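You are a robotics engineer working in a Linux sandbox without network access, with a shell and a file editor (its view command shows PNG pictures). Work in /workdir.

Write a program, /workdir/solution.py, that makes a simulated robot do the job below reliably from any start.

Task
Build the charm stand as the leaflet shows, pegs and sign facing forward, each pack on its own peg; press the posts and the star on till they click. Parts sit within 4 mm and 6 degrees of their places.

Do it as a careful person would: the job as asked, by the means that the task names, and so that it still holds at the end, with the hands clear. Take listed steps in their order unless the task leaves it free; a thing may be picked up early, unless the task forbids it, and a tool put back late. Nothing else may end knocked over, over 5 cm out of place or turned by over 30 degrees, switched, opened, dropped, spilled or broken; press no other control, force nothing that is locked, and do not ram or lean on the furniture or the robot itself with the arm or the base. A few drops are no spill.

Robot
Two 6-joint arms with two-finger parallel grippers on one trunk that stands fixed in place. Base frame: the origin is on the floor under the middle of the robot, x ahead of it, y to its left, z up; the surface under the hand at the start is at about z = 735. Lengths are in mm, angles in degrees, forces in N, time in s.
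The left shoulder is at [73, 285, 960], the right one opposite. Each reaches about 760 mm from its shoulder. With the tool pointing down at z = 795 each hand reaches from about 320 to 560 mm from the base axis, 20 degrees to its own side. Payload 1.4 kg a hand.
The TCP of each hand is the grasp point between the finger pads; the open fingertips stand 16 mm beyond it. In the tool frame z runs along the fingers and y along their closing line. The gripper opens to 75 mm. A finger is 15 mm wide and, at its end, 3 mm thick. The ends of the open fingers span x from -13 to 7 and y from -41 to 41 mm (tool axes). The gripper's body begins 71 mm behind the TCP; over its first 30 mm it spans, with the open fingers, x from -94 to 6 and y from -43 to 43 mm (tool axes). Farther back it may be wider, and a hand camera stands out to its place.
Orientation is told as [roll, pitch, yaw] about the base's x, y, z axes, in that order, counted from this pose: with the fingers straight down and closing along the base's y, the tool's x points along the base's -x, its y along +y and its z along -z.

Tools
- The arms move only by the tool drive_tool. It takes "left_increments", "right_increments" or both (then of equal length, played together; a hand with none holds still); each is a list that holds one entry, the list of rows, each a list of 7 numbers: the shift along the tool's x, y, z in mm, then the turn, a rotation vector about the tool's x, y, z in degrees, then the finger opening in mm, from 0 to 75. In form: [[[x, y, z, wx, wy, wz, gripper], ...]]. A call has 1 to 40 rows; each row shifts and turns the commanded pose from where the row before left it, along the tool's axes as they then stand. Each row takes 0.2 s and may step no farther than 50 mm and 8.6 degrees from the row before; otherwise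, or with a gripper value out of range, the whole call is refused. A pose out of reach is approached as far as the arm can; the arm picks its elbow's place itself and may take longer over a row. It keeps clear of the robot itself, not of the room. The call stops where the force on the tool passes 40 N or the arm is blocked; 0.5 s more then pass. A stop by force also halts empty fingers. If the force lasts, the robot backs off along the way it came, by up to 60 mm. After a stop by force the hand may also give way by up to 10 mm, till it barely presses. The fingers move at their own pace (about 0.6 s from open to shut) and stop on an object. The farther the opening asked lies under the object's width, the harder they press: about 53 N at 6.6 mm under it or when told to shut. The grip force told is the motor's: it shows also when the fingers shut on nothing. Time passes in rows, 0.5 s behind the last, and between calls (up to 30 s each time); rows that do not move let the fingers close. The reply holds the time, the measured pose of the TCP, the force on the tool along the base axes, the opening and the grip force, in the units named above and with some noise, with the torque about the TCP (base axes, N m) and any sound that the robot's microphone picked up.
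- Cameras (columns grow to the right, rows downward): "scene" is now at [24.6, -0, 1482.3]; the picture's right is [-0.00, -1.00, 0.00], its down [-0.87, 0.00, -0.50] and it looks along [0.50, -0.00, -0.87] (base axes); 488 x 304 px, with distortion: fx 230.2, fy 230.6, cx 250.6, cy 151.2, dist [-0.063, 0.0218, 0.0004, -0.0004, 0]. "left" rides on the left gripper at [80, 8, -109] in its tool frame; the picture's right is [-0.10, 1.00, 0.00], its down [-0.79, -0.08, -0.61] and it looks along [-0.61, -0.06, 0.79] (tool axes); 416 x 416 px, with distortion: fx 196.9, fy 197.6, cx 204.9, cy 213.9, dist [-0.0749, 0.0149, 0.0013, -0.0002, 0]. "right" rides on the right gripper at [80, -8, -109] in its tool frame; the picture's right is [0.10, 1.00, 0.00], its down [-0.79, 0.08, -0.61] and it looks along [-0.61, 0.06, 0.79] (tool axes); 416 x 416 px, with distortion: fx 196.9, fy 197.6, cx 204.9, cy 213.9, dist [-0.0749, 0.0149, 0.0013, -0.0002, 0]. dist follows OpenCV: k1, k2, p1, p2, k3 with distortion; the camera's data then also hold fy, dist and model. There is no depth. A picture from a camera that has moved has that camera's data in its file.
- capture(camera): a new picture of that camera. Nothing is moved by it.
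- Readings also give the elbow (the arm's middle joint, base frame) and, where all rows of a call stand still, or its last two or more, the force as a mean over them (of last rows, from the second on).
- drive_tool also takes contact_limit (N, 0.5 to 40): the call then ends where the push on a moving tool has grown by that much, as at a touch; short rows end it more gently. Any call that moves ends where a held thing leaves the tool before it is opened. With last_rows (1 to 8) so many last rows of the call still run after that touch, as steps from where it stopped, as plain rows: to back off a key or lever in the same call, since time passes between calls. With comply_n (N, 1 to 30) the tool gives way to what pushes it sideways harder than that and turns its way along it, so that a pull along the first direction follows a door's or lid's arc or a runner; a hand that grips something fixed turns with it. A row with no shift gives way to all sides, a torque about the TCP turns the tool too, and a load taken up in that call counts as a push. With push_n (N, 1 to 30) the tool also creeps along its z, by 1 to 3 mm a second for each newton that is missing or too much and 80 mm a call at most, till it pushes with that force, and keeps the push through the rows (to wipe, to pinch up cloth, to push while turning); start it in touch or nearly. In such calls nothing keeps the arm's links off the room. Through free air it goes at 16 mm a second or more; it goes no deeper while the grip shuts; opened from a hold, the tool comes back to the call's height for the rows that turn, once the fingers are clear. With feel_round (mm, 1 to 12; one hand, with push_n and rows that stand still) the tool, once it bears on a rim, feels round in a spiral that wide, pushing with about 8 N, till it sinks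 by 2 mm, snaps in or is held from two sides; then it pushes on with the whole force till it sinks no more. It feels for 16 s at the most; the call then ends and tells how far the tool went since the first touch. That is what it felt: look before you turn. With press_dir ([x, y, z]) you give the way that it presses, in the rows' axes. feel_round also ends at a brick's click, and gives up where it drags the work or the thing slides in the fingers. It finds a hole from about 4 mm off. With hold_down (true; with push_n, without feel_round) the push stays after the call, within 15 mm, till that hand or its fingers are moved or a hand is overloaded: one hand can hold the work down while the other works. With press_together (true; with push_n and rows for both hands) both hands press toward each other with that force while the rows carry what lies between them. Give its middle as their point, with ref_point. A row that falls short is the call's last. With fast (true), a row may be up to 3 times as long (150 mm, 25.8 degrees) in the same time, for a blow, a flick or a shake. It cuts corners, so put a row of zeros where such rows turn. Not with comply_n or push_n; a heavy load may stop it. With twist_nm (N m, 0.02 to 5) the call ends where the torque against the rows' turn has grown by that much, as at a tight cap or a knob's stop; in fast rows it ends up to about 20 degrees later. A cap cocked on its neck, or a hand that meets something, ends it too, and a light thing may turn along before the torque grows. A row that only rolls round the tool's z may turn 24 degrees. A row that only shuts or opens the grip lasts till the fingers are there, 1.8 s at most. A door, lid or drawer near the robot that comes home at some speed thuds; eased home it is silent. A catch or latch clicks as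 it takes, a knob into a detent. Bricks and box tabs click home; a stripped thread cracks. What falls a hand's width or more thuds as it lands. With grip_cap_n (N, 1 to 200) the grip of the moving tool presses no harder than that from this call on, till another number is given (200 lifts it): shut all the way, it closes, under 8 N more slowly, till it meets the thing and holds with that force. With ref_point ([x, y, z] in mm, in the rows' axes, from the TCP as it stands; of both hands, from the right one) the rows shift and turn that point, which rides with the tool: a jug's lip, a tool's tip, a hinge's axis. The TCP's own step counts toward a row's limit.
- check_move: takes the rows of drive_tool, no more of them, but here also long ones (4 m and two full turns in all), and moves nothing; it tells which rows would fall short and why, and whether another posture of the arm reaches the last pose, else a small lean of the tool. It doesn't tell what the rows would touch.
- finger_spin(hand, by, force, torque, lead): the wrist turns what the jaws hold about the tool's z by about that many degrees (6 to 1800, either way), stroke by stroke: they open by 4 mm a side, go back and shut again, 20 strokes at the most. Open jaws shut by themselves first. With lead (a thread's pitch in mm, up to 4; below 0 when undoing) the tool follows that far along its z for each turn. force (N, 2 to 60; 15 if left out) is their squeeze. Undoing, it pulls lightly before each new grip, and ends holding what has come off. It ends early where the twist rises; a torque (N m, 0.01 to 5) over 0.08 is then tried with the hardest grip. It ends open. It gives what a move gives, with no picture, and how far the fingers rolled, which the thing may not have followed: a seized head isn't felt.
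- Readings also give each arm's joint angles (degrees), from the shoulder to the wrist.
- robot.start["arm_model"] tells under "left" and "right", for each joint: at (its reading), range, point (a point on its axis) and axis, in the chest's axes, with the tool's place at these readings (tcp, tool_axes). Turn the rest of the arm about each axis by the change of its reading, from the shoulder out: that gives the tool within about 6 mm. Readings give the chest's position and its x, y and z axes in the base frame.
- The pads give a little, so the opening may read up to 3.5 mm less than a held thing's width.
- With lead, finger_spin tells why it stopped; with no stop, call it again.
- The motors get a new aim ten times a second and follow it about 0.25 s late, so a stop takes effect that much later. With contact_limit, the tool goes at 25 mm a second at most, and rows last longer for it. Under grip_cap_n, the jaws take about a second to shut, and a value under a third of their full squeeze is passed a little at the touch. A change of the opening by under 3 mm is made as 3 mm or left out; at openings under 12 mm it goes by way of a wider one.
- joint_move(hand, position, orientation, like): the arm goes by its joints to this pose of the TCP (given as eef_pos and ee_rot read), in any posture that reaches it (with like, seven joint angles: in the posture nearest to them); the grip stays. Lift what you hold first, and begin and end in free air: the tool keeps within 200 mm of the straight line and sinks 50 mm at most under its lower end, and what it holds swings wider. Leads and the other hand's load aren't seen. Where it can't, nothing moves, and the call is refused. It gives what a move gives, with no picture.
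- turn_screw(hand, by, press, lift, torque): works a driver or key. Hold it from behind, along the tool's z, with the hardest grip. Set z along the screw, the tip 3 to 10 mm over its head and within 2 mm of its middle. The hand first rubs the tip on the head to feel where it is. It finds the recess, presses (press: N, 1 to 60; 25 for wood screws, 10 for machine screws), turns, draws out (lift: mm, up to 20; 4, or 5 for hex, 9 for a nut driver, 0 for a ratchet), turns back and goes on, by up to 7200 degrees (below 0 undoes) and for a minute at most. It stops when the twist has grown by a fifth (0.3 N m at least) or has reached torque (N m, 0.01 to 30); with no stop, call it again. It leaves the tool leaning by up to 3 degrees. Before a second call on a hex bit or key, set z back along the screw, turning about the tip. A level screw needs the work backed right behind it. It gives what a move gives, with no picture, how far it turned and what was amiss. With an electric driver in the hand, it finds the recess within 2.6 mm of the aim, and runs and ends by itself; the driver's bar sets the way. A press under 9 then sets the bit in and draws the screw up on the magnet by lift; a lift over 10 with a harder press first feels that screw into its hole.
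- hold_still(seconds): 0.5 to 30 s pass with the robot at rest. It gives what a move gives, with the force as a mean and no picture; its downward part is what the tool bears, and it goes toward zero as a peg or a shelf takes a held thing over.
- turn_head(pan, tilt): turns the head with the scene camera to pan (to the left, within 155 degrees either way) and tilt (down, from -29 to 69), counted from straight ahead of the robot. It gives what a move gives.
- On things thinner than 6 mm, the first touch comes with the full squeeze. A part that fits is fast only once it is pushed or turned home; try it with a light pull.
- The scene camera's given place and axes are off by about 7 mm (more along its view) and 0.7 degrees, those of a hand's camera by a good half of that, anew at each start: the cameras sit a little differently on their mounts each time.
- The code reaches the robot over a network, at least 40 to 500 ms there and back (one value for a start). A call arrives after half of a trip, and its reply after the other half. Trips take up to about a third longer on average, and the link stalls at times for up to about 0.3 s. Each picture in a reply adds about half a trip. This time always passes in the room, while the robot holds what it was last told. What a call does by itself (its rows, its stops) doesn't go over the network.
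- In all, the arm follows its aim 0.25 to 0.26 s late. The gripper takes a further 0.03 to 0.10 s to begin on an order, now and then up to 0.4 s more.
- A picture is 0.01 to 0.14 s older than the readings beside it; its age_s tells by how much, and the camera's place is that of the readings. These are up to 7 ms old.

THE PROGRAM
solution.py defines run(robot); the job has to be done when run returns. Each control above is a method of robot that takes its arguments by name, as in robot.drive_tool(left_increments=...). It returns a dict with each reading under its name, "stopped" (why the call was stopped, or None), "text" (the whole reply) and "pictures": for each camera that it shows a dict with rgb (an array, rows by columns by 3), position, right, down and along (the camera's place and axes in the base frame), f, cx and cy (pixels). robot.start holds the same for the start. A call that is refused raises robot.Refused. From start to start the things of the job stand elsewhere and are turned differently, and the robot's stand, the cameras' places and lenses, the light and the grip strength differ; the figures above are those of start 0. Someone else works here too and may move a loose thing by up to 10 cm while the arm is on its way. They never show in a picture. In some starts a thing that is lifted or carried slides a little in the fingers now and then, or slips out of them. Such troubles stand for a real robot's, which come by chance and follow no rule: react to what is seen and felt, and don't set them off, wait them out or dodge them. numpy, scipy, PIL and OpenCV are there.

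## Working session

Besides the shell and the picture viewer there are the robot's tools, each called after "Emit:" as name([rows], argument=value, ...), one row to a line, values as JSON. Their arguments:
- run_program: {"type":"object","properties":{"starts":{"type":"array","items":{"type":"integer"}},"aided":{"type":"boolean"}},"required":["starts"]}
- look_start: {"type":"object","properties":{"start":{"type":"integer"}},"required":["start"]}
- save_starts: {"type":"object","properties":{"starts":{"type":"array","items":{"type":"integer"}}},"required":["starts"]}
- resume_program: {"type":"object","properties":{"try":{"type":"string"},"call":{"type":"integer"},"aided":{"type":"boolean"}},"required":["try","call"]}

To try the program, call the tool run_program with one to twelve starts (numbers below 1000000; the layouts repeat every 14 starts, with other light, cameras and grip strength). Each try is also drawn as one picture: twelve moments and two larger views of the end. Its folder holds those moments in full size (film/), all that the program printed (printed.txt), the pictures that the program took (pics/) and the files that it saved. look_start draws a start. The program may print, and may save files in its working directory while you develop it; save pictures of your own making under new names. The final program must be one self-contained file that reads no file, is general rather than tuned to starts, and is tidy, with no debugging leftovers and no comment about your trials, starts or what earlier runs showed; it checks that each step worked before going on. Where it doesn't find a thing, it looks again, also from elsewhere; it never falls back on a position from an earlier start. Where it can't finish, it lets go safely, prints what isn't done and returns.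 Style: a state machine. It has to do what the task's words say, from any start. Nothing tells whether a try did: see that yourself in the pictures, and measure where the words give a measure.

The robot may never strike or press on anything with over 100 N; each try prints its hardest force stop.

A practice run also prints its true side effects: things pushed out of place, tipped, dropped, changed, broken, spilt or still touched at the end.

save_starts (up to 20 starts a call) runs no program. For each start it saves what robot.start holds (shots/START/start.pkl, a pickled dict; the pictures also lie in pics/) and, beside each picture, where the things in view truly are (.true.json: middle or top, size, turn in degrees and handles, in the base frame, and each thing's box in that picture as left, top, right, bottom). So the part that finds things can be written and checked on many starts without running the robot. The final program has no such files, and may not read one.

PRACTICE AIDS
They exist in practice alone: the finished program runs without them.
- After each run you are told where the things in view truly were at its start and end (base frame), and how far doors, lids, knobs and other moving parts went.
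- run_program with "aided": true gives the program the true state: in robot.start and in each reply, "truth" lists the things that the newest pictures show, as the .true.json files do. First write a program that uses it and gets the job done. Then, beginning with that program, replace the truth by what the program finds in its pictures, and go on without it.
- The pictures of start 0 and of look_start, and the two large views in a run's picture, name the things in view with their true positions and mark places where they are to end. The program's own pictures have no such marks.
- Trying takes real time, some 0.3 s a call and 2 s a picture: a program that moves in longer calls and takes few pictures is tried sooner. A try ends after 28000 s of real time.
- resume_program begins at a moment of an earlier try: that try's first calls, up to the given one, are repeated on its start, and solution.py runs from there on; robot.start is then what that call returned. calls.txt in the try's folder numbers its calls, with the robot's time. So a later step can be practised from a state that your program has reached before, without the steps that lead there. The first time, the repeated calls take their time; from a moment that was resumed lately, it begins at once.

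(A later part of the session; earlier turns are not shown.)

```bash
cd /workdir; wc -l src/*.py; cat src/a_base.py
```

```text
   371 src/a_base.py
   294 src/b_vision.py
   485 src/c_belief.py
   202 src/d_motion.py
   404 src/e_plan.py
   882 src/f_job.py
  2638 total
"""Builds the charm stand: posts, rails, packs, sign and star, in the leaflet's order.

A Kalman filter holds the errors of the arms and cameras and the pose of every part. It is fed by
fitting the parts' edges to each picture. Grips and paths are planned against that belief, and a
state machine takes each part through pick, seat and check.

Lengths are in mm and angles in degrees; a twist is a shift and a rotation vector in radians.
A part's frame has its origin under its middle, x to its back, y to the robot's left and z up.
"""
import itertools
from collections import Counter, namedtuple

import cv2
import numpy as np
from scipy.linalg import block_diag
from scipy.spatial import ConvexHull
from scipy.spatial.transform import Rotation

TABLE = 735.0
DEG = np.pi / 180
X, Y, Z = np.eye(3)


# ---------------------------------------------------------------- geometry

def pose(shift=(0, 0, 0), turn=(0, 0, 0)):
    """Pose from a shift and a rotation vector in degrees."""
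    m = np.eye(4)
    m[:3, :3] = cv2.Rodrigues(np.asarray(turn, float) * DEG)[0]
    m[:3, 3] = shift
    return m


def frame(x, y, z, origin=(0, 0, 0)):
    m = np.eye(4)
    m[:3] = np.array([x, y, z, origin], float).T
    return m


def inv(m):
    return np.linalg.inv(m)


def place(m, points):
    """Points under one pose or a stack of poses."""
    points = np.asarray(points, float)
    shift = m[..., :3, 3] if points.ndim == 1 else m[..., None, :3, 3]
    return points @ np.swapaxes(m[..., :3, :3], -1, -2) + shift


def unit(v):
    return v / np.maximum(np.linalg.norm(v, axis=-1, keepdims=True), 1e-9)


def twisted(m, twist):
    return m @ pose(twist[:3], twist[3:] / DEG)


def twist_between(a, b):
    d = inv(a) @ b
    return np.r_[d[:3, 3], Rotation.from_matrix(d[:3, :3]).as_rotvec()]


def apart(a, b):
    """Distance and angle between two poses."""
    twist = twist_between(a, b)
    return np.linalg.norm(twist[:3]), np.linalg.norm(twist[3:]) / DEG


def line(a, b, step=10.0):
    """Poses on the straight way from a to b, both included."""
    twist = twist_between(a, b)
    count = int(max(np.linalg.norm(twist[:3]), 150 * np.linalg.norm(twist[3:])) / step) + 2
    return np.array([twisted(a, twist * t) for t in np.linspace(0, 1, count)])


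def adjoint(m):
    r = m[:3, :3]
    return np.block([[r, np.cross(m[:3, 3], r.T).T], [np.zeros((3, 3)), r]])


def spread(shift, turn):
    """Covariance of a twist from its standard deviations in mm and degrees."""
    return np.diag(np.r_[np.ones(3) * shift, np.ones(3) * turn * DEG] ** 2)


def yaw_of(m):
    return np.arctan2(m[1, 0] - m[0, 1], m[0, 0] + m[1, 1]) / DEG


def turns_about(axis, angles):
    return Rotation.from_rotvec(np.outer(angles, axis) * DEG).as_matrix()


# ---------------------------------------------------------------- arm kinematics

SIDES = {'left': 1, 'right': -1}
JOINT_LOW = np.array([-148, -88, 14, -88, 2, -118.0])
JOINT_HIGH = np.array([173, 118, 175, 88, 178, 118.0])
JOINT_ZERO = np.array([0, 0, 90, 0, 90, 0.0])
LINK_MASSES = [(1.24, (80, 0, 1092)), (0.85, (200, 0, 1278)), (0.46, (385, 0, 1290)),
               (0.35, (410, 0, 1288)), (0.65, (485, 0, 1280))]
FINGERS_DOWN = frame(-X, Y, -Z)

Posture = namedtuple('Posture', 'tool points axes weight')


def other_hand(hand):
    return 'right' if hand == 'left' else 'left'


def refined(waypoints):
    """The same way through the joints' space, in steps of two degrees at the most."""
    return np.vstack([waypoints[:1]] + [np.linspace(a, b, int(abs(b - a).max() / 2) + 2)[1:]
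                                        for a, b in zip(waypoints, waypoints[1:])])


def forward(hand, joints):
    """Tool pose, joint axes and gravity torques (N m) for rows of joint angles."""
    side = SIDES[hand]
    joints = np.atleast_2d(joints)
    across = 300 * side * Y
    pivots = np.array([(60, 0, 919), (80, 0, 960), (80, 0, 1224), (325, 0, 1284), (399, 0, 1284),
                       (434, 0, 1284)]) + across
    link = np.tile(np.eye(4), (len(joints), 1, 1))
    points, axes, links = [], [], []
    for pivot, axis, angles in zip(pivots, (-side * Z, Y, Y, Y, side * Z, -side * X), (joints - JOINT_ZERO).T):
        points.append(place(link, pivot))
        axes.append(link[:, :3, :3] @ axis)
        step = np.tile(np.eye(4), (len(joints), 1, 1))
        step[:, :3, :3] = turns_about(axis, angles)
        step[:, :3, 3] = pivot - step[:, :3, :3] @ pivot
        link = link @ step
        links.append(link)
    points, axes = np.stack(points, 1), np.stack(axes, 1)
    weight = np.zeros((len(joints), 6))
    for i, (mass, centre) in enumerate(LINK_MASSES, 2):
        lever = place(links[i - 1], centre + across)[:, None] - points[:, :i]
        weight[:, :i] += (np.cross(lever, -9.81e-3 * mass * Z) * axes[:, :i]).sum(2)
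    return Posture(link @ frame(-Z, Y, X, np.array([565.3, 0, 1240]) + across), points, axes, weight)


def inverse(hand, tools):
    """Joint angles for a stack of tool poses; the elbow is straight where a pose is out of reach."""
    side = SIDES[hand]
    tools = np.reshape(tools, (-1, 4, 4))
    x, z = tools[:, :3, 0], tools[:, :3, 2]
    wrist = tools[:, :3, 3] - 166.3 * z - 44 * x - (60, 300 * side, 960)
    azimuth = np.arctan2(wrist[:, 1], wrist[:, 0])
    out = np.c_[np.cos(azimuth), np.sin(azimuth), 0 * azimuth]
    left = np.cross(Z, out)
    swing = np.arcsin(np.clip((z * left).sum(1), -1, 1))
    pitch = np.arctan2(-z[:, 2], (z * out).sum(1))
    under = -out * np.sin(pitch)[:, None] - Z * np.cos(pitch)[:, None]
    roll = np.arctan2((x * np.cross(z, under)).sum(1), (x * under).sum(1))
    ahead = np.hypot(wrist[:, 0], wrist[:, 1]) - 20 - 74 * np.cos(pitch)
    above = wrist[:, 2] + 74 * np.sin(pitch)
    upper, fore = 264.0, np.hypot(245, 60)
    bend = np.arccos(np.clip((ahead ** 2 + above ** 2 - upper ** 2 - fore ** 2) / (2 * upper * fore), -1, 1))
    shoulder = np.arctan2(ahead, above) - np.arctan2(fore * np.sin(bend), upper + fore * np.cos(bend))
    elbow = bend + np.arctan2(60, 245)
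    flex = (pitch - shoulder - elbow + 1.5 * np.pi) % (2 * np.pi) - np.pi
    return np.c_[-side * azimuth, shoulder, elbow, flex, np.pi / 2 + side * swing, -side * roll] / DEG


def joint_room(joints):
    """Degrees left to the nearest joint limit; a nearly straight elbow counts as one."""
    room = np.minimum(joints - JOINT_LOW, JOINT_HIGH - joints)
    room[..., 2] = np.minimum(room[..., 2], (joints[..., 2] - JOINT_LOW[2] - 8) / 2)
    return room.min(-1)


# ---------------------------------------------------------------- bodies

FRONT = frame(-Y, Z, -X)
MOST_PLANES = 14


def rectangle(a, b, x=0.0, y=0.0):
    return np.array([(-a, -b), (a, -b), (a, b), (-a, b)]) / 2 + (x, y)


def circle(radius, count=12):
    angles = np.arange(count) * 2 * np.pi / count
    return np.c_[np.cos(angles), np.sin(angles)] * radius * 1.017


def at_height(outline, z):
    return np.c_[outline, np.full(len(outline), z)]


class Body:
    """Convex pieces, with the edges and the spots of colour that a camera can find on them."""

    def __init__(self):
        self.pieces, self.corners, self.rims, self.edges, self.spots = [], [], [], [], []

    def edge(self, a, b, normal, other_normal, rounded=False):
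        self.edges.append(np.r_[a, b, normal, other_normal, rounded])

    def loft(self, low, high):
        """A convex piece between two outlines with as many corners each."""
        corners = np.r_[low, high]
        planes = np.unique(ConvexHull(corners).equations.round(4), axis=0)
        self.pieces.append(np.resize(planes, (MOST_PLANES, 4)))
        self.corners.append(corners)
        for a, b in zip(np.r_[low, high, low], np.r_[np.roll(low, 1, 0), np.roll(high, 1, 0), high]):
            self.rims.append(np.linspace(a, b, int(np.linalg.norm(b - a) / 6) + 2))
        return self

    def block(self, outline, low, high, where=np.eye(4)):
        return self.loft(place(where, at_height(outline, low)), place(where, at_height(outline, high)))

    def prism(self, outline, low, high, where=np.eye(4), rounded=False, based=True, cuts=None):
        """A piece whose edges show; `based` tells whether those round its base do, and `cuts` are its convex parts."""
        outline = np.array(outline, float)
        sides = np.roll(outline, -1, 0) - outline
        normals = unit(at_height(sides[:, ::-1] * (1, -1), 0)) @ where[:3, :3].T
        bottom, top = place(where, at_height(outline, low)), place(where, at_height(outline, high))
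        for i, normal in enumerate(normals):
            j = (i + 1) % len(outline)
            if based:
                self.edge(bottom[i], bottom[j], normal, -where[:3, 2])
            self.edge(top[i], top[j], normal, where[:3, 2])
            self.edge(bottom[i], top[i], normal, normals[i - 1], rounded)
        for corners in cuts or [range(len(outline))]:
            self.block(outline[list(corners)], low, high, where)
        return self

    def outline(self, outline, where):
        """The border of a label or a hole in a face."""
        corners = place(where, at_height(outline, 0))
        for a, b in zip(corners, np.roll(corners, 1, 0)):
            self.edge(a, b, where[:3, 2], where[:3, 2])
        return self

    def colour(self, xs, ys, zs):
        """A grid of points inside the body that show its colour from any side."""
        self.spots += list(itertools.product(xs, ys, zs))
        return self

    def done(self):
        self.pieces, self.edges, self.spots = np.array(self.pieces), np.array(self.edges), np.array(self.spots, float)
        self.rims = np.unique(np.vstack(self.rims).round(2), axis=0)
        self.centre = (self.rims.min(0) + self.rims.max(0)) / 2
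        points = np.random.default_rng(0).uniform(self.rims.min(0), self.rims.max(0), (400, 3))
        self.filling = points[self.distance(points) < 0][:50]
        self.radius = np.linalg.norm(self.rims - self.centre, axis=1).max()
        return self

    def resting(self, turn):
        """The pose in which it lies on a level top when turned over like that."""
        return pose(-place(pose(turn=turn), self.rims)[:, 2].min() * Z, turn)

    def distance(self, points):
        """How far points in the body's frame lie outside it (at least)."""
        return (np.tensordot(points, self.pieces[..., :3], (-1, -1)) + self.pieces[..., 3]).max(-1).min(-1)


def joined(members):
    """One body from bodies and their poses; the first gives the spots."""
    whole = Body()
    for body, at in members:
        whole.pieces += list(body.pieces @ inv(at))
        whole.corners += [place(at, corners) for corners in body.corners]
        whole.rims.append(place(at, body.rims))
        a, b, normal, other_normal, rounded = np.split(body.edges, [3, 6, 9, 12], 1)
        turn = at[:3, :3].T
        whole.edges += list(np.c_[place(at, a), place(at, b), normal @ turn, other_normal @ turn, rounded])
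    whole.spots = list(place(members[0][1], members[0][0].spots))
    return whole.done()


FOOT_TOP, STUD_BACK, STUD_APART = 18.0, 22.0, 112.0
POST_SHOULDER, POST_TOP, RAIL_TOP, SIGN_TOP = 66.0, 94.0, 14.0, 36.0
PEG_APART, PEG_HEIGHT, PEG_TIP, PEG_RADIUS = 66.0, 9.0, -53.0, 2.3
HOLE_TOP = 61.2


def foot_body():
    body = Body().prism(rectangle(98.7, 259), 0, 17.3).colour((-35, 0, 35), np.linspace(-115, 115, 7), [12])
    for side in (-1, 1):
        body.prism(rectangle(10, 10, STUD_BACK, side * STUD_APART), 17.3, 30.8)
    return body.done()


def post_body():
    body = Body().prism(rectangle(21.8, 21.8), 0, 65.8).prism(rectangle(10, 10), 65.8, 92.5)
    return body.colour((-5, 5), (-5, 5), (8, 24, 42, 58)).colour([0], [0], (74, 86)).done()


def rail_body():
    body = Body().prism(rectangle(22, 250), 0, RAIL_TOP).colour((-3, 3), np.linspace(-94, 94, 9), [10])
    for side in (-1, 1):
        body.outline(rectangle(11.4, 11.4, 0, side * STUD_APART), pose(RAIL_TOP * Z))
        body.outline(rectangle(11.4, 11.4, 0, side * STUD_APART), pose(turn=180 * X))
    for y in (-PEG_APART, 0, PEG_APART):
        body.prism(circle(PEG_RADIUS), 11, -PEG_TIP, pose((0, y, PEG_HEIGHT)) @ FRONT, rounded=True, based=False)
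    return body.done()


def sign_body():
    body = Body().prism(rectangle(20, 250), 0, SIGN_TOP).prism(circle(2.7), SIGN_TOP, 43.7, rounded=True)
    return body.colour([0], np.linspace(-115, 115, 9), (6, 31)).done()


def pack_body():
    tab = [(-20, 42), (20, 42), (20, 61), (15, 66), (-15, 66), (-20, 61)]
    hole = [(-5.7, 48), (5.7, 48), (8.7, 52.5), (0, HOLE_TOP), (-8.7, 52.5)]
    body = Body().prism(rectangle(18, 40), 0, 42).prism(tab, -1.3, 1.3, FRONT)
    for face in (np.eye(4), pose(turn=180 * Z)):
        body.outline(rectangle(34, 34, 0, 21.2), face @ pose(-9 * X) @ FRONT)
        body.outline(hole, face @ pose(-1.3 * X) @ FRONT)
    return body.colour([0], (-14, 14), (46, 53, 60)).colour((-5, 5), (-12, 0, 12), [41]).colour([0], [0], [21]).done()


def star_body():
    angles = np.pi / 2 + np.arange(10) * np.pi / 5
    star = np.c_[np.cos(angles), np.sin(angles)] * np.tile([17, 9.2], 5)[:, None] + (0, 21.5)
    points = [(tip - 5, tip - 1, tip, tip + 1) for tip in range(0, 10, 2)]
    body = Body().prism(circle(10), 0, 11.7, rounded=True).prism(star, -4, 4, FRONT, cuts=points)
    return body.colour([0], (-6, 0, 6), (5, 16, 24)).colour([0], [0], [31]).done()


def leaflet_body():
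    sheet = pose(turn=27 * Y) @ FRONT
    body = Body().outline(rectangle(420, 297, 0, 148.5), sheet)
    body.block([(0, 0), (193, 0), (135, 264.6)], -210, 210, frame(X, Z, -Y))
    body.spots = list(place(sheet, [(u, v, 0) for u in np.linspace(-195, 195, 7) for v in np.linspace(15, 280, 6)]))
    return body.done()


BODIES = {'foot': foot_body(), 'post': post_body(), 'rail': rail_body(), 'sign': sign_body(),
          'pack': pack_body(), 'star': star_body(), 'leaflet': leaflet_body()}
TOPPLES = {'post': [90 * Y], 'pack': [90 * Y, 90 * X], 'rail': [180 * X, 90 * Y], 'sign': [90 * Y, -90 * Y],
           'star': [103 * Y, 77 * X, 90 * Y]}
PLATFORM = Body().block(rectangle(120, 880, 108), TABLE, 852).done()
# What the robot keeps each hand out of, going by its readings.
TRUNKS = {hand: Body().block(rectangle(136, 896, 108), TABLE, 860)
          .block(circle(70) + (60, 300 * side), 860, 1080).done() for hand, side in SIDES.items()}

CAMERA_MOUNTS = {'left': pose((80.4, 7.8, -109.3), (-28.45, -31.39, 91.76)),
                 'right': pose((80.3, -7.8, -109.6), (-30.56, -27.74, 81.1))}
FINGER_OUTLINES = [[(6.4, 2.6, 16.0), (6.6, 7.4, -12.3), (6.8, 23.7, -51.8)],
                   [(-3.8, -0.05, 16.1), (-17.2, -0.2, 0.4), (-62.3, 3.1, -48.0)]]
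FINGER_SECTIONS = [(16, -3.8, 2.6), (-12.3, -29, 7.4), (-52, -66, 24), (-71, -90, 28)]
GRIPPERS = {}


def gripper_body(hand, opening):
    """Fingers, housing, wrist and camera in the tool's frame."""
    key = hand, round(opening)
    if key not in GRIPPERS:
        body = Body()
        for side in (-1, 1):
            def outward(points):
                return (np.array(points, float) + key[1] / 2 * Y) * (1, side, 1)

            sections = [outward([(6.5, 0, z), (6.5, thick, z), (back, thick, z), (back, 0, z)])
                        for z, back, thick in FINGER_SECTIONS]
            for low, high in zip(sections, sections[1:]):
                body.loft(low, high)
            for outline in map(outward, FINGER_OUTLINES):
                for a, b in zip(outline, outline[1:]):
                    body.edge(a + 0.1 * (b - a), b - 0.1 * (b - a), X, -X)
        body.block(rectangle(101, 88, -44), -103, -69)
        body.block(circle(36, 8) - (44, 0), -225, -103)
        body.block(rectangle(26, 26), -24, -0.5, CAMERA_MOUNTS[hand])
        body.block(rectangle(100, 20, 35, 4 * SIDES[hand]), -130, -110)
        GRIPPERS[key] = body.done()
    return GRIPPERS[key]
```

```bash
cd /workdir; cat src/b_vision.py
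```

```text
from a_base import *  # dev


# ---------------------------------------------------------------- pictures

# Each colour is a stretch in (log red/green, log blue/green), counted from the mat's colour.
COLOURS = {'mat': [(0.03, -0.04), (-0.08, 0.1)], 'white': [(0.11, -0.14), (0.15, -0.19)],
           'wood': [(0.23, -0.33), (0.42, -0.66)], 'gold': [(0.24, -0.48), (0.36, -1.0)],
           'yellow': [(0.28, -0.65), (0.42, -2.0)], 'red': [(0.85, 0.02), (1.9, 0.2)],
           'pink': [(0.32, -0.03), (0.75, 0.08)], 'purple': [(0.22, 0.2), (0.55, 0.65)],
           'blue': [(-0.24, 0.26), (-0.9, 0.65)], 'teal': [(-0.25, -0.13), (-1.0, -0.14)],
           'green': [(-0.14, -0.33), (-0.7, -0.8)]}
DIRECTIONS = 12

Marks = namedtuple('Marks', 'points along edge weight spots share')
Fit = namedtuple('Fit', 'pose covariance edges colour share')


class Picture:
    """One camera picture, with its lens and the maps that models are scored on."""

    def __init__(self, data):
        self.focal = np.array([data['f'], data.get('fy', data['f'])])
        self.middle = np.array([data['cx'], data['cy']])
        self.lens = np.array(data['dist'], float)
        u, _, v = np.linalg.svd(np.array([data['right'], data['down'], data['along']]).T)
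        self.given = frame(*(u @ v).T, data['position'])
        rgb = np.asarray(data['rgb'], np.float32)
        self.size = np.array(rgb.shape[1::-1])
        self.light = 255 * (rgb / 255) ** 2.2
        self.log = np.log(rgb + 10)
        self.chroma = cv2.GaussianBlur(self.log[..., [0, 2]] - self.log[..., [1]], (0, 0), 0.6)
        self.camera = self.pose = self.arms = self.mat = None  # the belief fills these in
        self.maps = {}

    def project(self, points):
        depth = np.maximum(points[..., 2], 1e-3)
        x, y = points[..., 0] / depth, points[..., 1] / depth
        r2 = np.minimum(x * x + y * y, 4)
        k1, k2, p1, p2, k3 = self.lens
        gain = 1 + r2 * (k1 + r2 * (k2 + r2 * k3))
        return np.stack([x * gain + 2 * p1 * x * y + p2 * (r2 + 2 * x * x),
                         y * gain + p1 * (r2 + 2 * y * y) + 2 * p2 * x * y], -1) * self.focal + self.middle

    def on_plane(self, camera, pixels, z):
        """Where the pixels' rays meet the level plane at that height; far away if they don't."""
        flat = (np.asarray(pixels, float) - self.middle) / self.focal
        rays = at_height(cv2.undistortPoints(flat[:, None], np.eye(3), self.lens)[:, 0], 1) @ camera[:3, :3].T
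        return camera[:3, 3] + rays * (abs(camera[2, 3] - z) / np.maximum(-rays[:, 2], 1e-3))[:, None]

    def shows(self, points):
        pixels = self.project(points)
        return (points[:, 2] > 20) & (pixels > 4).all(1) & (pixels < self.size - 5).all(1)

    def covered(self, things):
        """A mask of the pixels that bodies at their poses in the world take up."""
        mask = np.zeros(self.size[::-1], np.uint8)
        for body, at in things:
            for corners in body.corners:
                points = place(inv(self.pose) @ at, corners)
                if points[:, 2].min() > 10:
                    cv2.fillConvexPoly(mask, cv2.convexHull(np.int32(self.project(points).round())), 1)
        return mask > 0

    def lookup(self, layers, pixels, layer=0, outside=0.25):
        at = np.round(pixels).astype(int)
        inside = (at >= 0).all(-1) & (at < self.size).all(-1)
        at = np.clip(at, 0, self.size - 1)
        return np.where(inside, layers[layer, at[..., 1], at[..., 0]], outside)

    def edge_maps(self, blur):
        """For each direction, how clearly an edge lies across it (0 to 1)."""
        if 'edges' not in self.maps:
            grey = self.log.mean(2, keepdims=True)
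            smooth = cv2.GaussianBlur(0.6 * grey + 1.6 * (self.log - grey), (0, 0), 0.7)
            dx, dy = cv2.Sobel(smooth, -1, 1, 0) / 8, cv2.Sobel(smooth, -1, 0, 1) / 8
            xx, xy, yy = (dx * dx).sum(2), (dx * dy).sum(2), (dy * dy).sum(2)
            self.maps['edges'] = []
            for angle in np.arange(DIRECTIONS, dtype=np.float32) * np.float32(np.pi / DIRECTIONS):
                c, s = np.cos(angle), np.sin(angle)
                power = np.maximum(xx * c * c + 2 * xy * c * s + yy * s * s, 0)
                power *= (power / (xx + yy + 1e-9)) ** 6
                self.maps['edges'].append(power / (power + 0.035 ** 2))
        if blur not in self.maps:
            layers = np.array([cv2.GaussianBlur(layer, (0, 0), blur) for layer in self.maps['edges']])
            self.maps[blur] = np.minimum(layers * (1 + blur ** 2 / 2) ** 0.5, 1)
        return self.maps[blur]

    def colour_map(self, colour, blur=0.5):
        """How well each pixel agrees with a colour, against the colour that suits it best (0 to 1)."""
        if 'misfits' not in self.maps:
            chroma, misfits = self.chroma - self.mat.astype(np.float32), {}
            for name, ends in COLOURS.items():
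                a, b = np.float32(ends)
                t = np.clip((chroma - a) @ (b - a) / ((b - a) @ (b - a)), 0, 1)
                misfits[name] = np.linalg.norm(chroma - a - t[..., None] * (b - a), axis=2)
            least = np.min(list(misfits.values()), 0)
            self.maps['misfits'] = {name: misfit - least for name, misfit in misfits.items()}
        if (colour, blur) not in self.maps:
            agreement = np.exp(-(self.maps['misfits'][colour] / 0.09) ** 2)
            self.maps[colour, blur] = cv2.GaussianBlur(agreement, (0, 0), blur)[None]
        return self.maps[colour, blur]

    def patches(self, colour, taken):
        """A mask of where a colour shows outside the mask `taken`, with labels and other small gaps filled."""
        shown = (self.colour_map(colour, 1.0)[0] > 0.45) & ~taken
        return (cv2.morphologyEx(np.uint8(shown), cv2.MORPH_CLOSE, np.ones((9, 9))) > 0) & ~taken

    def nearest_edges(self, pixels, normals, reach):
        """Offset along each normal to the edge found there, and that edge's contrast."""
        steps = np.arange(-reach - 1, reach + 1.01, 0.5)
        profile = 0
        for aside in (-1, 0, 1):
            at = (pixels + aside * normals[:, ::-1] * (-1, 1))[:, None] + normals[:, None] * steps[:, None]
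            profile = profile + cv2.remap(self.light, np.float32(at), None, cv2.INTER_CUBIC,
                                          borderMode=cv2.BORDER_REPLICATE) / 3
        slope = np.linalg.norm(profile[:, 3:] - profile[:, :-3], axis=2) / 1.5
        slope = slope / np.sqrt(np.maximum(profile.mean((1, 2)), 8) / 60)[:, None]
        steps = (steps[3:] + steps[:-3])[1:-1] / 2
        before, here, after = slope[:, :-2], slope[:, 1:-1], slope[:, 2:]
        merit = ((here >= before) & (here > after)) * np.minimum(here, 15) * np.exp(-0.5 * (steps / (0.6 * reach)) ** 2)
        best = np.arange(len(pixels)), merit.argmax(1)
        a, b, c = before[best], here[best], after[best]
        found = merit[best] > 0
        return found * (steps[best[1]] + 0.25 * (a - c) / np.minimum(a - 2 * b + c, -1e-6)), found * b


def screens(body, seen_from, grow=0.0):
    """A body's pieces as planes in a camera's frame, for telling what they hide."""
    planes = body.pieces @ inv(seen_from)
    planes[..., 3] -= grow
    return planes


def hidden(points, planes):
    if not len(planes) or not len(points):
        return np.zeros(len(points), bool)
    rate = np.tensordot(points, planes[..., :3], (1, 2))
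    crossing = -planes[..., 3] / np.where(abs(rate) < 1e-9, 1e-9, rate)
    enter = np.where(rate < 0, crossing, 0).max(2)
    leave = np.where(rate >= 0, crossing, 1).min(2)
    return (np.maximum(enter, 0) < np.minimum(leave, 1)).any(1)


def visible_marks(picture, body, seen, others, step):
    """Points on the body's edges, `step` pixels apart, and its spots, as far as the camera sees them."""
    a, b, normal, other_normal, rounded = np.split(body.edges, [3, 6, 9, 12], 1)
    view = inv(seen)[:3, 3] - (a + b) / 2
    facing, other_facing = (normal * view).sum(1), (other_normal * view).sum(1)
    outline = facing * other_facing < 0
    shown = np.where(rounded[:, 0] > 0, outline, np.maximum(facing, other_facing) > 0)
    length = np.linalg.norm(picture.project(place(seen, a)) - picture.project(place(seen, b)), axis=1)
    counts = np.clip(np.round(length / step), 1, 80).astype(int) * shown
    edge = np.repeat(np.arange(len(counts)), counts)
    fraction = (np.arange(len(edge)) - np.repeat(np.cumsum(counts) - counts, counts) + 0.5) / counts[edge]
    points = a[edge] + (b - a)[edge] * fraction[:, None]
    own = ~hidden(place(seen, points), screens(body, seen, -0.15))
    points, edge = points[own], edge[own]
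    weight = np.where(outline[edge], 1.0, 0.4) * np.minimum(length / np.maximum(counts, 1) / step, 1)[edge]
    spots = body.spots.reshape(-1, 3)
    every = place(seen, np.r_[points, spots])
    clear = picture.shows(every)
    clear[clear] = ~hidden(every[clear], others)
    clear, clear_spots = clear[:len(points)], clear[len(points):]
    return Marks(points[clear], unit(b - a)[edge[clear]], edge[clear], weight[clear], spots[clear_spots],
                 weight[clear].sum() / max(weight.sum(), 1e-6))


def pixel_motion(picture, seen, points):
    """Pixels of points on a body, and how they change with a twist of that body."""
    pixels = picture.project(place(seen, points))
    shift = np.stack([picture.project(place(seen, points + 0.01 * axis)) - pixels for axis in np.eye(3)], -1) / 0.01
    return pixels, np.concatenate([shift, np.cross(points[:, None], shift)], -1)


def edge_normals(picture, seen, marks):
    along = picture.project(place(seen, marks.points + 0.1 * marks.along)) - picture.project(place(seen, marks.points))
    return unit(along)[:, ::-1] * (1, -1)


def agreement(picture, colour, marks, normals, pixels, blur):
    """Edge and colour scores for sets of pixels, which hold the edge points first and then the spots."""
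    count = len(marks.points)
    direction = np.round(np.arctan2(normals[:, 1], normals[:, 0]) / np.pi * DIRECTIONS).astype(int) % DIRECTIONS
    edges = picture.lookup(picture.edge_maps(blur), pixels[..., :count, :], direction)
    edges = edges @ marks.weight / marks.weight.sum()
    if not len(marks.spots):
        return edges, np.full_like(edges, 0.5)
    return edges, picture.lookup(picture.colour_map(colour, blur), pixels[..., count:, :]).mean(-1)


def search_pose(picture, colour, marks, seen, covariance, random):
    """The best twist of the body within its uncertainty, by shrinking clouds of samples."""
    pixels, motion = pixel_motion(picture, seen, np.r_[marks.points, marks.spots])
    root = np.linalg.cholesky(covariance)
    motion = motion @ root
    doubt = np.linalg.norm(motion, axis=(1, 2)).mean()
    if doubt < 0.8:
        return np.zeros(6)
    normals = edge_normals(picture, seen, marks)
    cloud = random.normal(size=(int(np.clip(300 * doubt, 400, 4000)), 6))
    for blur in [b for b in (4.0, 4.0, 2.5, 2.5, 1.5, 1.5, 0.7, 0.7) if b < max(doubt / 1.5, 1.6)]:
        edges, hue = agreement(picture, colour, marks, normals, pixels + np.tensordot(cloud, motion, (1, 2)), blur)
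        best = cloud[np.argsort(0.003 * (cloud ** 2).sum(1) - edges - 0.4 * hue)[:30]]
        cloud = np.r_[best, np.repeat(best, 16, 0) + random.normal(size=(480, 6)) * min(0.8 * blur / doubt, 0.5)]
    return root @ best[0]


def fit_body(picture, body, colour, seen, covariance, others, random):
    """Fits a body to a picture from its expected pose in the camera's frame; None if too little shows."""
    size = picture.focal[0] * body.radius / np.linalg.norm(place(seen, body.centre))
    marks = visible_marks(picture, body, seen, others, np.clip(size / 12, 2, 8))
    if marks.weight.sum() < 6:
        return None
    twist = search_pose(picture, colour, marks, seen, covariance, random)
    prior = block_diag(np.linalg.inv(covariance), 1)
    # The seventh unknown is the body's size: blur makes it seem a little larger or smaller, as if nearer or farther.
    swell = (place(seen, body.centre) @ seen[:3, :3]) * 0.35 / body.radius
    for reach in (3, 2, 1.5, 1.5):
        fitted = twisted(seen, twist)
        marks = visible_marks(picture, body, fitted, others, 2)
        if marks.weight.sum() < 6:
            return None
        pixels, motion = pixel_motion(picture, fitted, marks.points)
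        normals = edge_normals(picture, fitted, marks)
        offsets, contrast = picture.nearest_edges(pixels, normals, reach)
        slope = np.einsum('ni,nij->nj', normals, motion)
        slope = np.c_[slope, slope[:, :3] @ swell]
        shared_error = 0.15 ** 2 + 0.2 ** 2 * (slope[:, :3] ** 2).sum(1)
        change = np.zeros(7)
        for _ in range(4):
            misfit = (offsets - slope @ change) / (reach / 4)
            weight = marks.weight ** 0.5 * contrast ** 2 / (contrast ** 2 + 36) / (1 + misfit ** 2) ** 2 / 0.4 ** 2
            if reach < 2:
                weight /= 1 + shared_error * np.bincount(marks.edge, weight)[marks.edge]
            information = prior + slope.T @ (slope * weight[:, None])
            change = np.linalg.solve(information, slope.T @ (weight * offsets) - prior[:, :6] @ twist)
        twist = twist_between(seen, twisted(fitted, change[:6]))
    fitted = twisted(seen, twist)
    pixels = picture.project(place(fitted, np.r_[marks.points, marks.spots]))
    scores = agreement(picture, colour, marks, normals, pixels, 0.7)
    return Fit(fitted, np.linalg.inv(information)[:6, :6], *scores, marks.share)


def merit(fit):
    return -1.0 if fit is None else fit.edges + 0.4 * fit.colour


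def convincing(fit):
    return fit is not None and fit.edges > 0.3 and fit.colour > 0.3 and merit(fit) > 0.6


def rough_places(picture, body, colour, rests, taken, inside, most):
    """Likely poses of a body that rests on the table in one of the given ways, best first.

    Other things, which may hide some of it, show in the mask `taken`.
    """
    camera = picture.pose
    shown = picture.patches(colour, taken)
    rows, columns = np.nonzero(shown | taken & (cv2.blur(np.float32(shown), (41, 41)) > 0.03))
    if not len(rows):
        return []
    found = []
    for rest, yaws in rests:
        middle = place(rest, body.spots.mean(0))
        cell = np.clip(body.radius / 20, 3, 10)
        seeds = picture.on_plane(camera, np.c_[columns, rows], TABLE + middle[2])
        seeds = np.unique(np.round(seeds[inside(seeds), :2] / cell), axis=0) * cell
        tiles = np.unique(seeds // 150, axis=0, return_inverse=True)[1].ravel()
        for tile, yaw in itertools.product(np.unique(tiles), yaws):
            spots = at_height(seeds[tiles == tile], TABLE)
            centre = spots.mean(0)
            turned = pose(centre, yaw * Z) @ pose(-middle * (1, 1, 0)) @ rest
            seen = inv(camera) @ turned
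            size = picture.focal[0] * body.radius / np.linalg.norm(seen[:3, 3])
            marks = visible_marks(picture, body, seen, [], max(size / 6, 2.5))
            if marks.weight.sum() < 4:
                continue
            shifts = (spots - centre) @ camera[:3, :3]
            points = place(seen, np.r_[marks.points, marks.spots, body.filling]) + shifts[:, None]
            pixels, filling = np.split(picture.project(points), [-len(body.filling)], 1)
            edges, hue = agreement(picture, colour, marks, edge_normals(picture, seen, marks), pixels, 1.5)
            spill = 1 - picture.lookup((shown | taken)[None], filling, outside=1).mean(-1)
            score = edges + 0.2 * hue + 0.5 * (picture.lookup(shown[None], filling).mean(-1) - spill)
            found += [(score[i], pose(spots[i] - centre) @ turned) for i in np.argsort(-score)[:3]]
    found.sort(key=lambda entry: -entry[0])
    chosen = []
    for _, candidate in found[:15 * most]:
        near = [apart(*(at @ pose(body.centre) for at in (candidate, other))) for other in chosen]
        if not any(d < 6 and a < 20 for d, a in near) and sum(d < 15 for d, _ in near) < most - 6:
            chosen.append(candidate)
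            if len(chosen) == most:
                break
    return chosen
```

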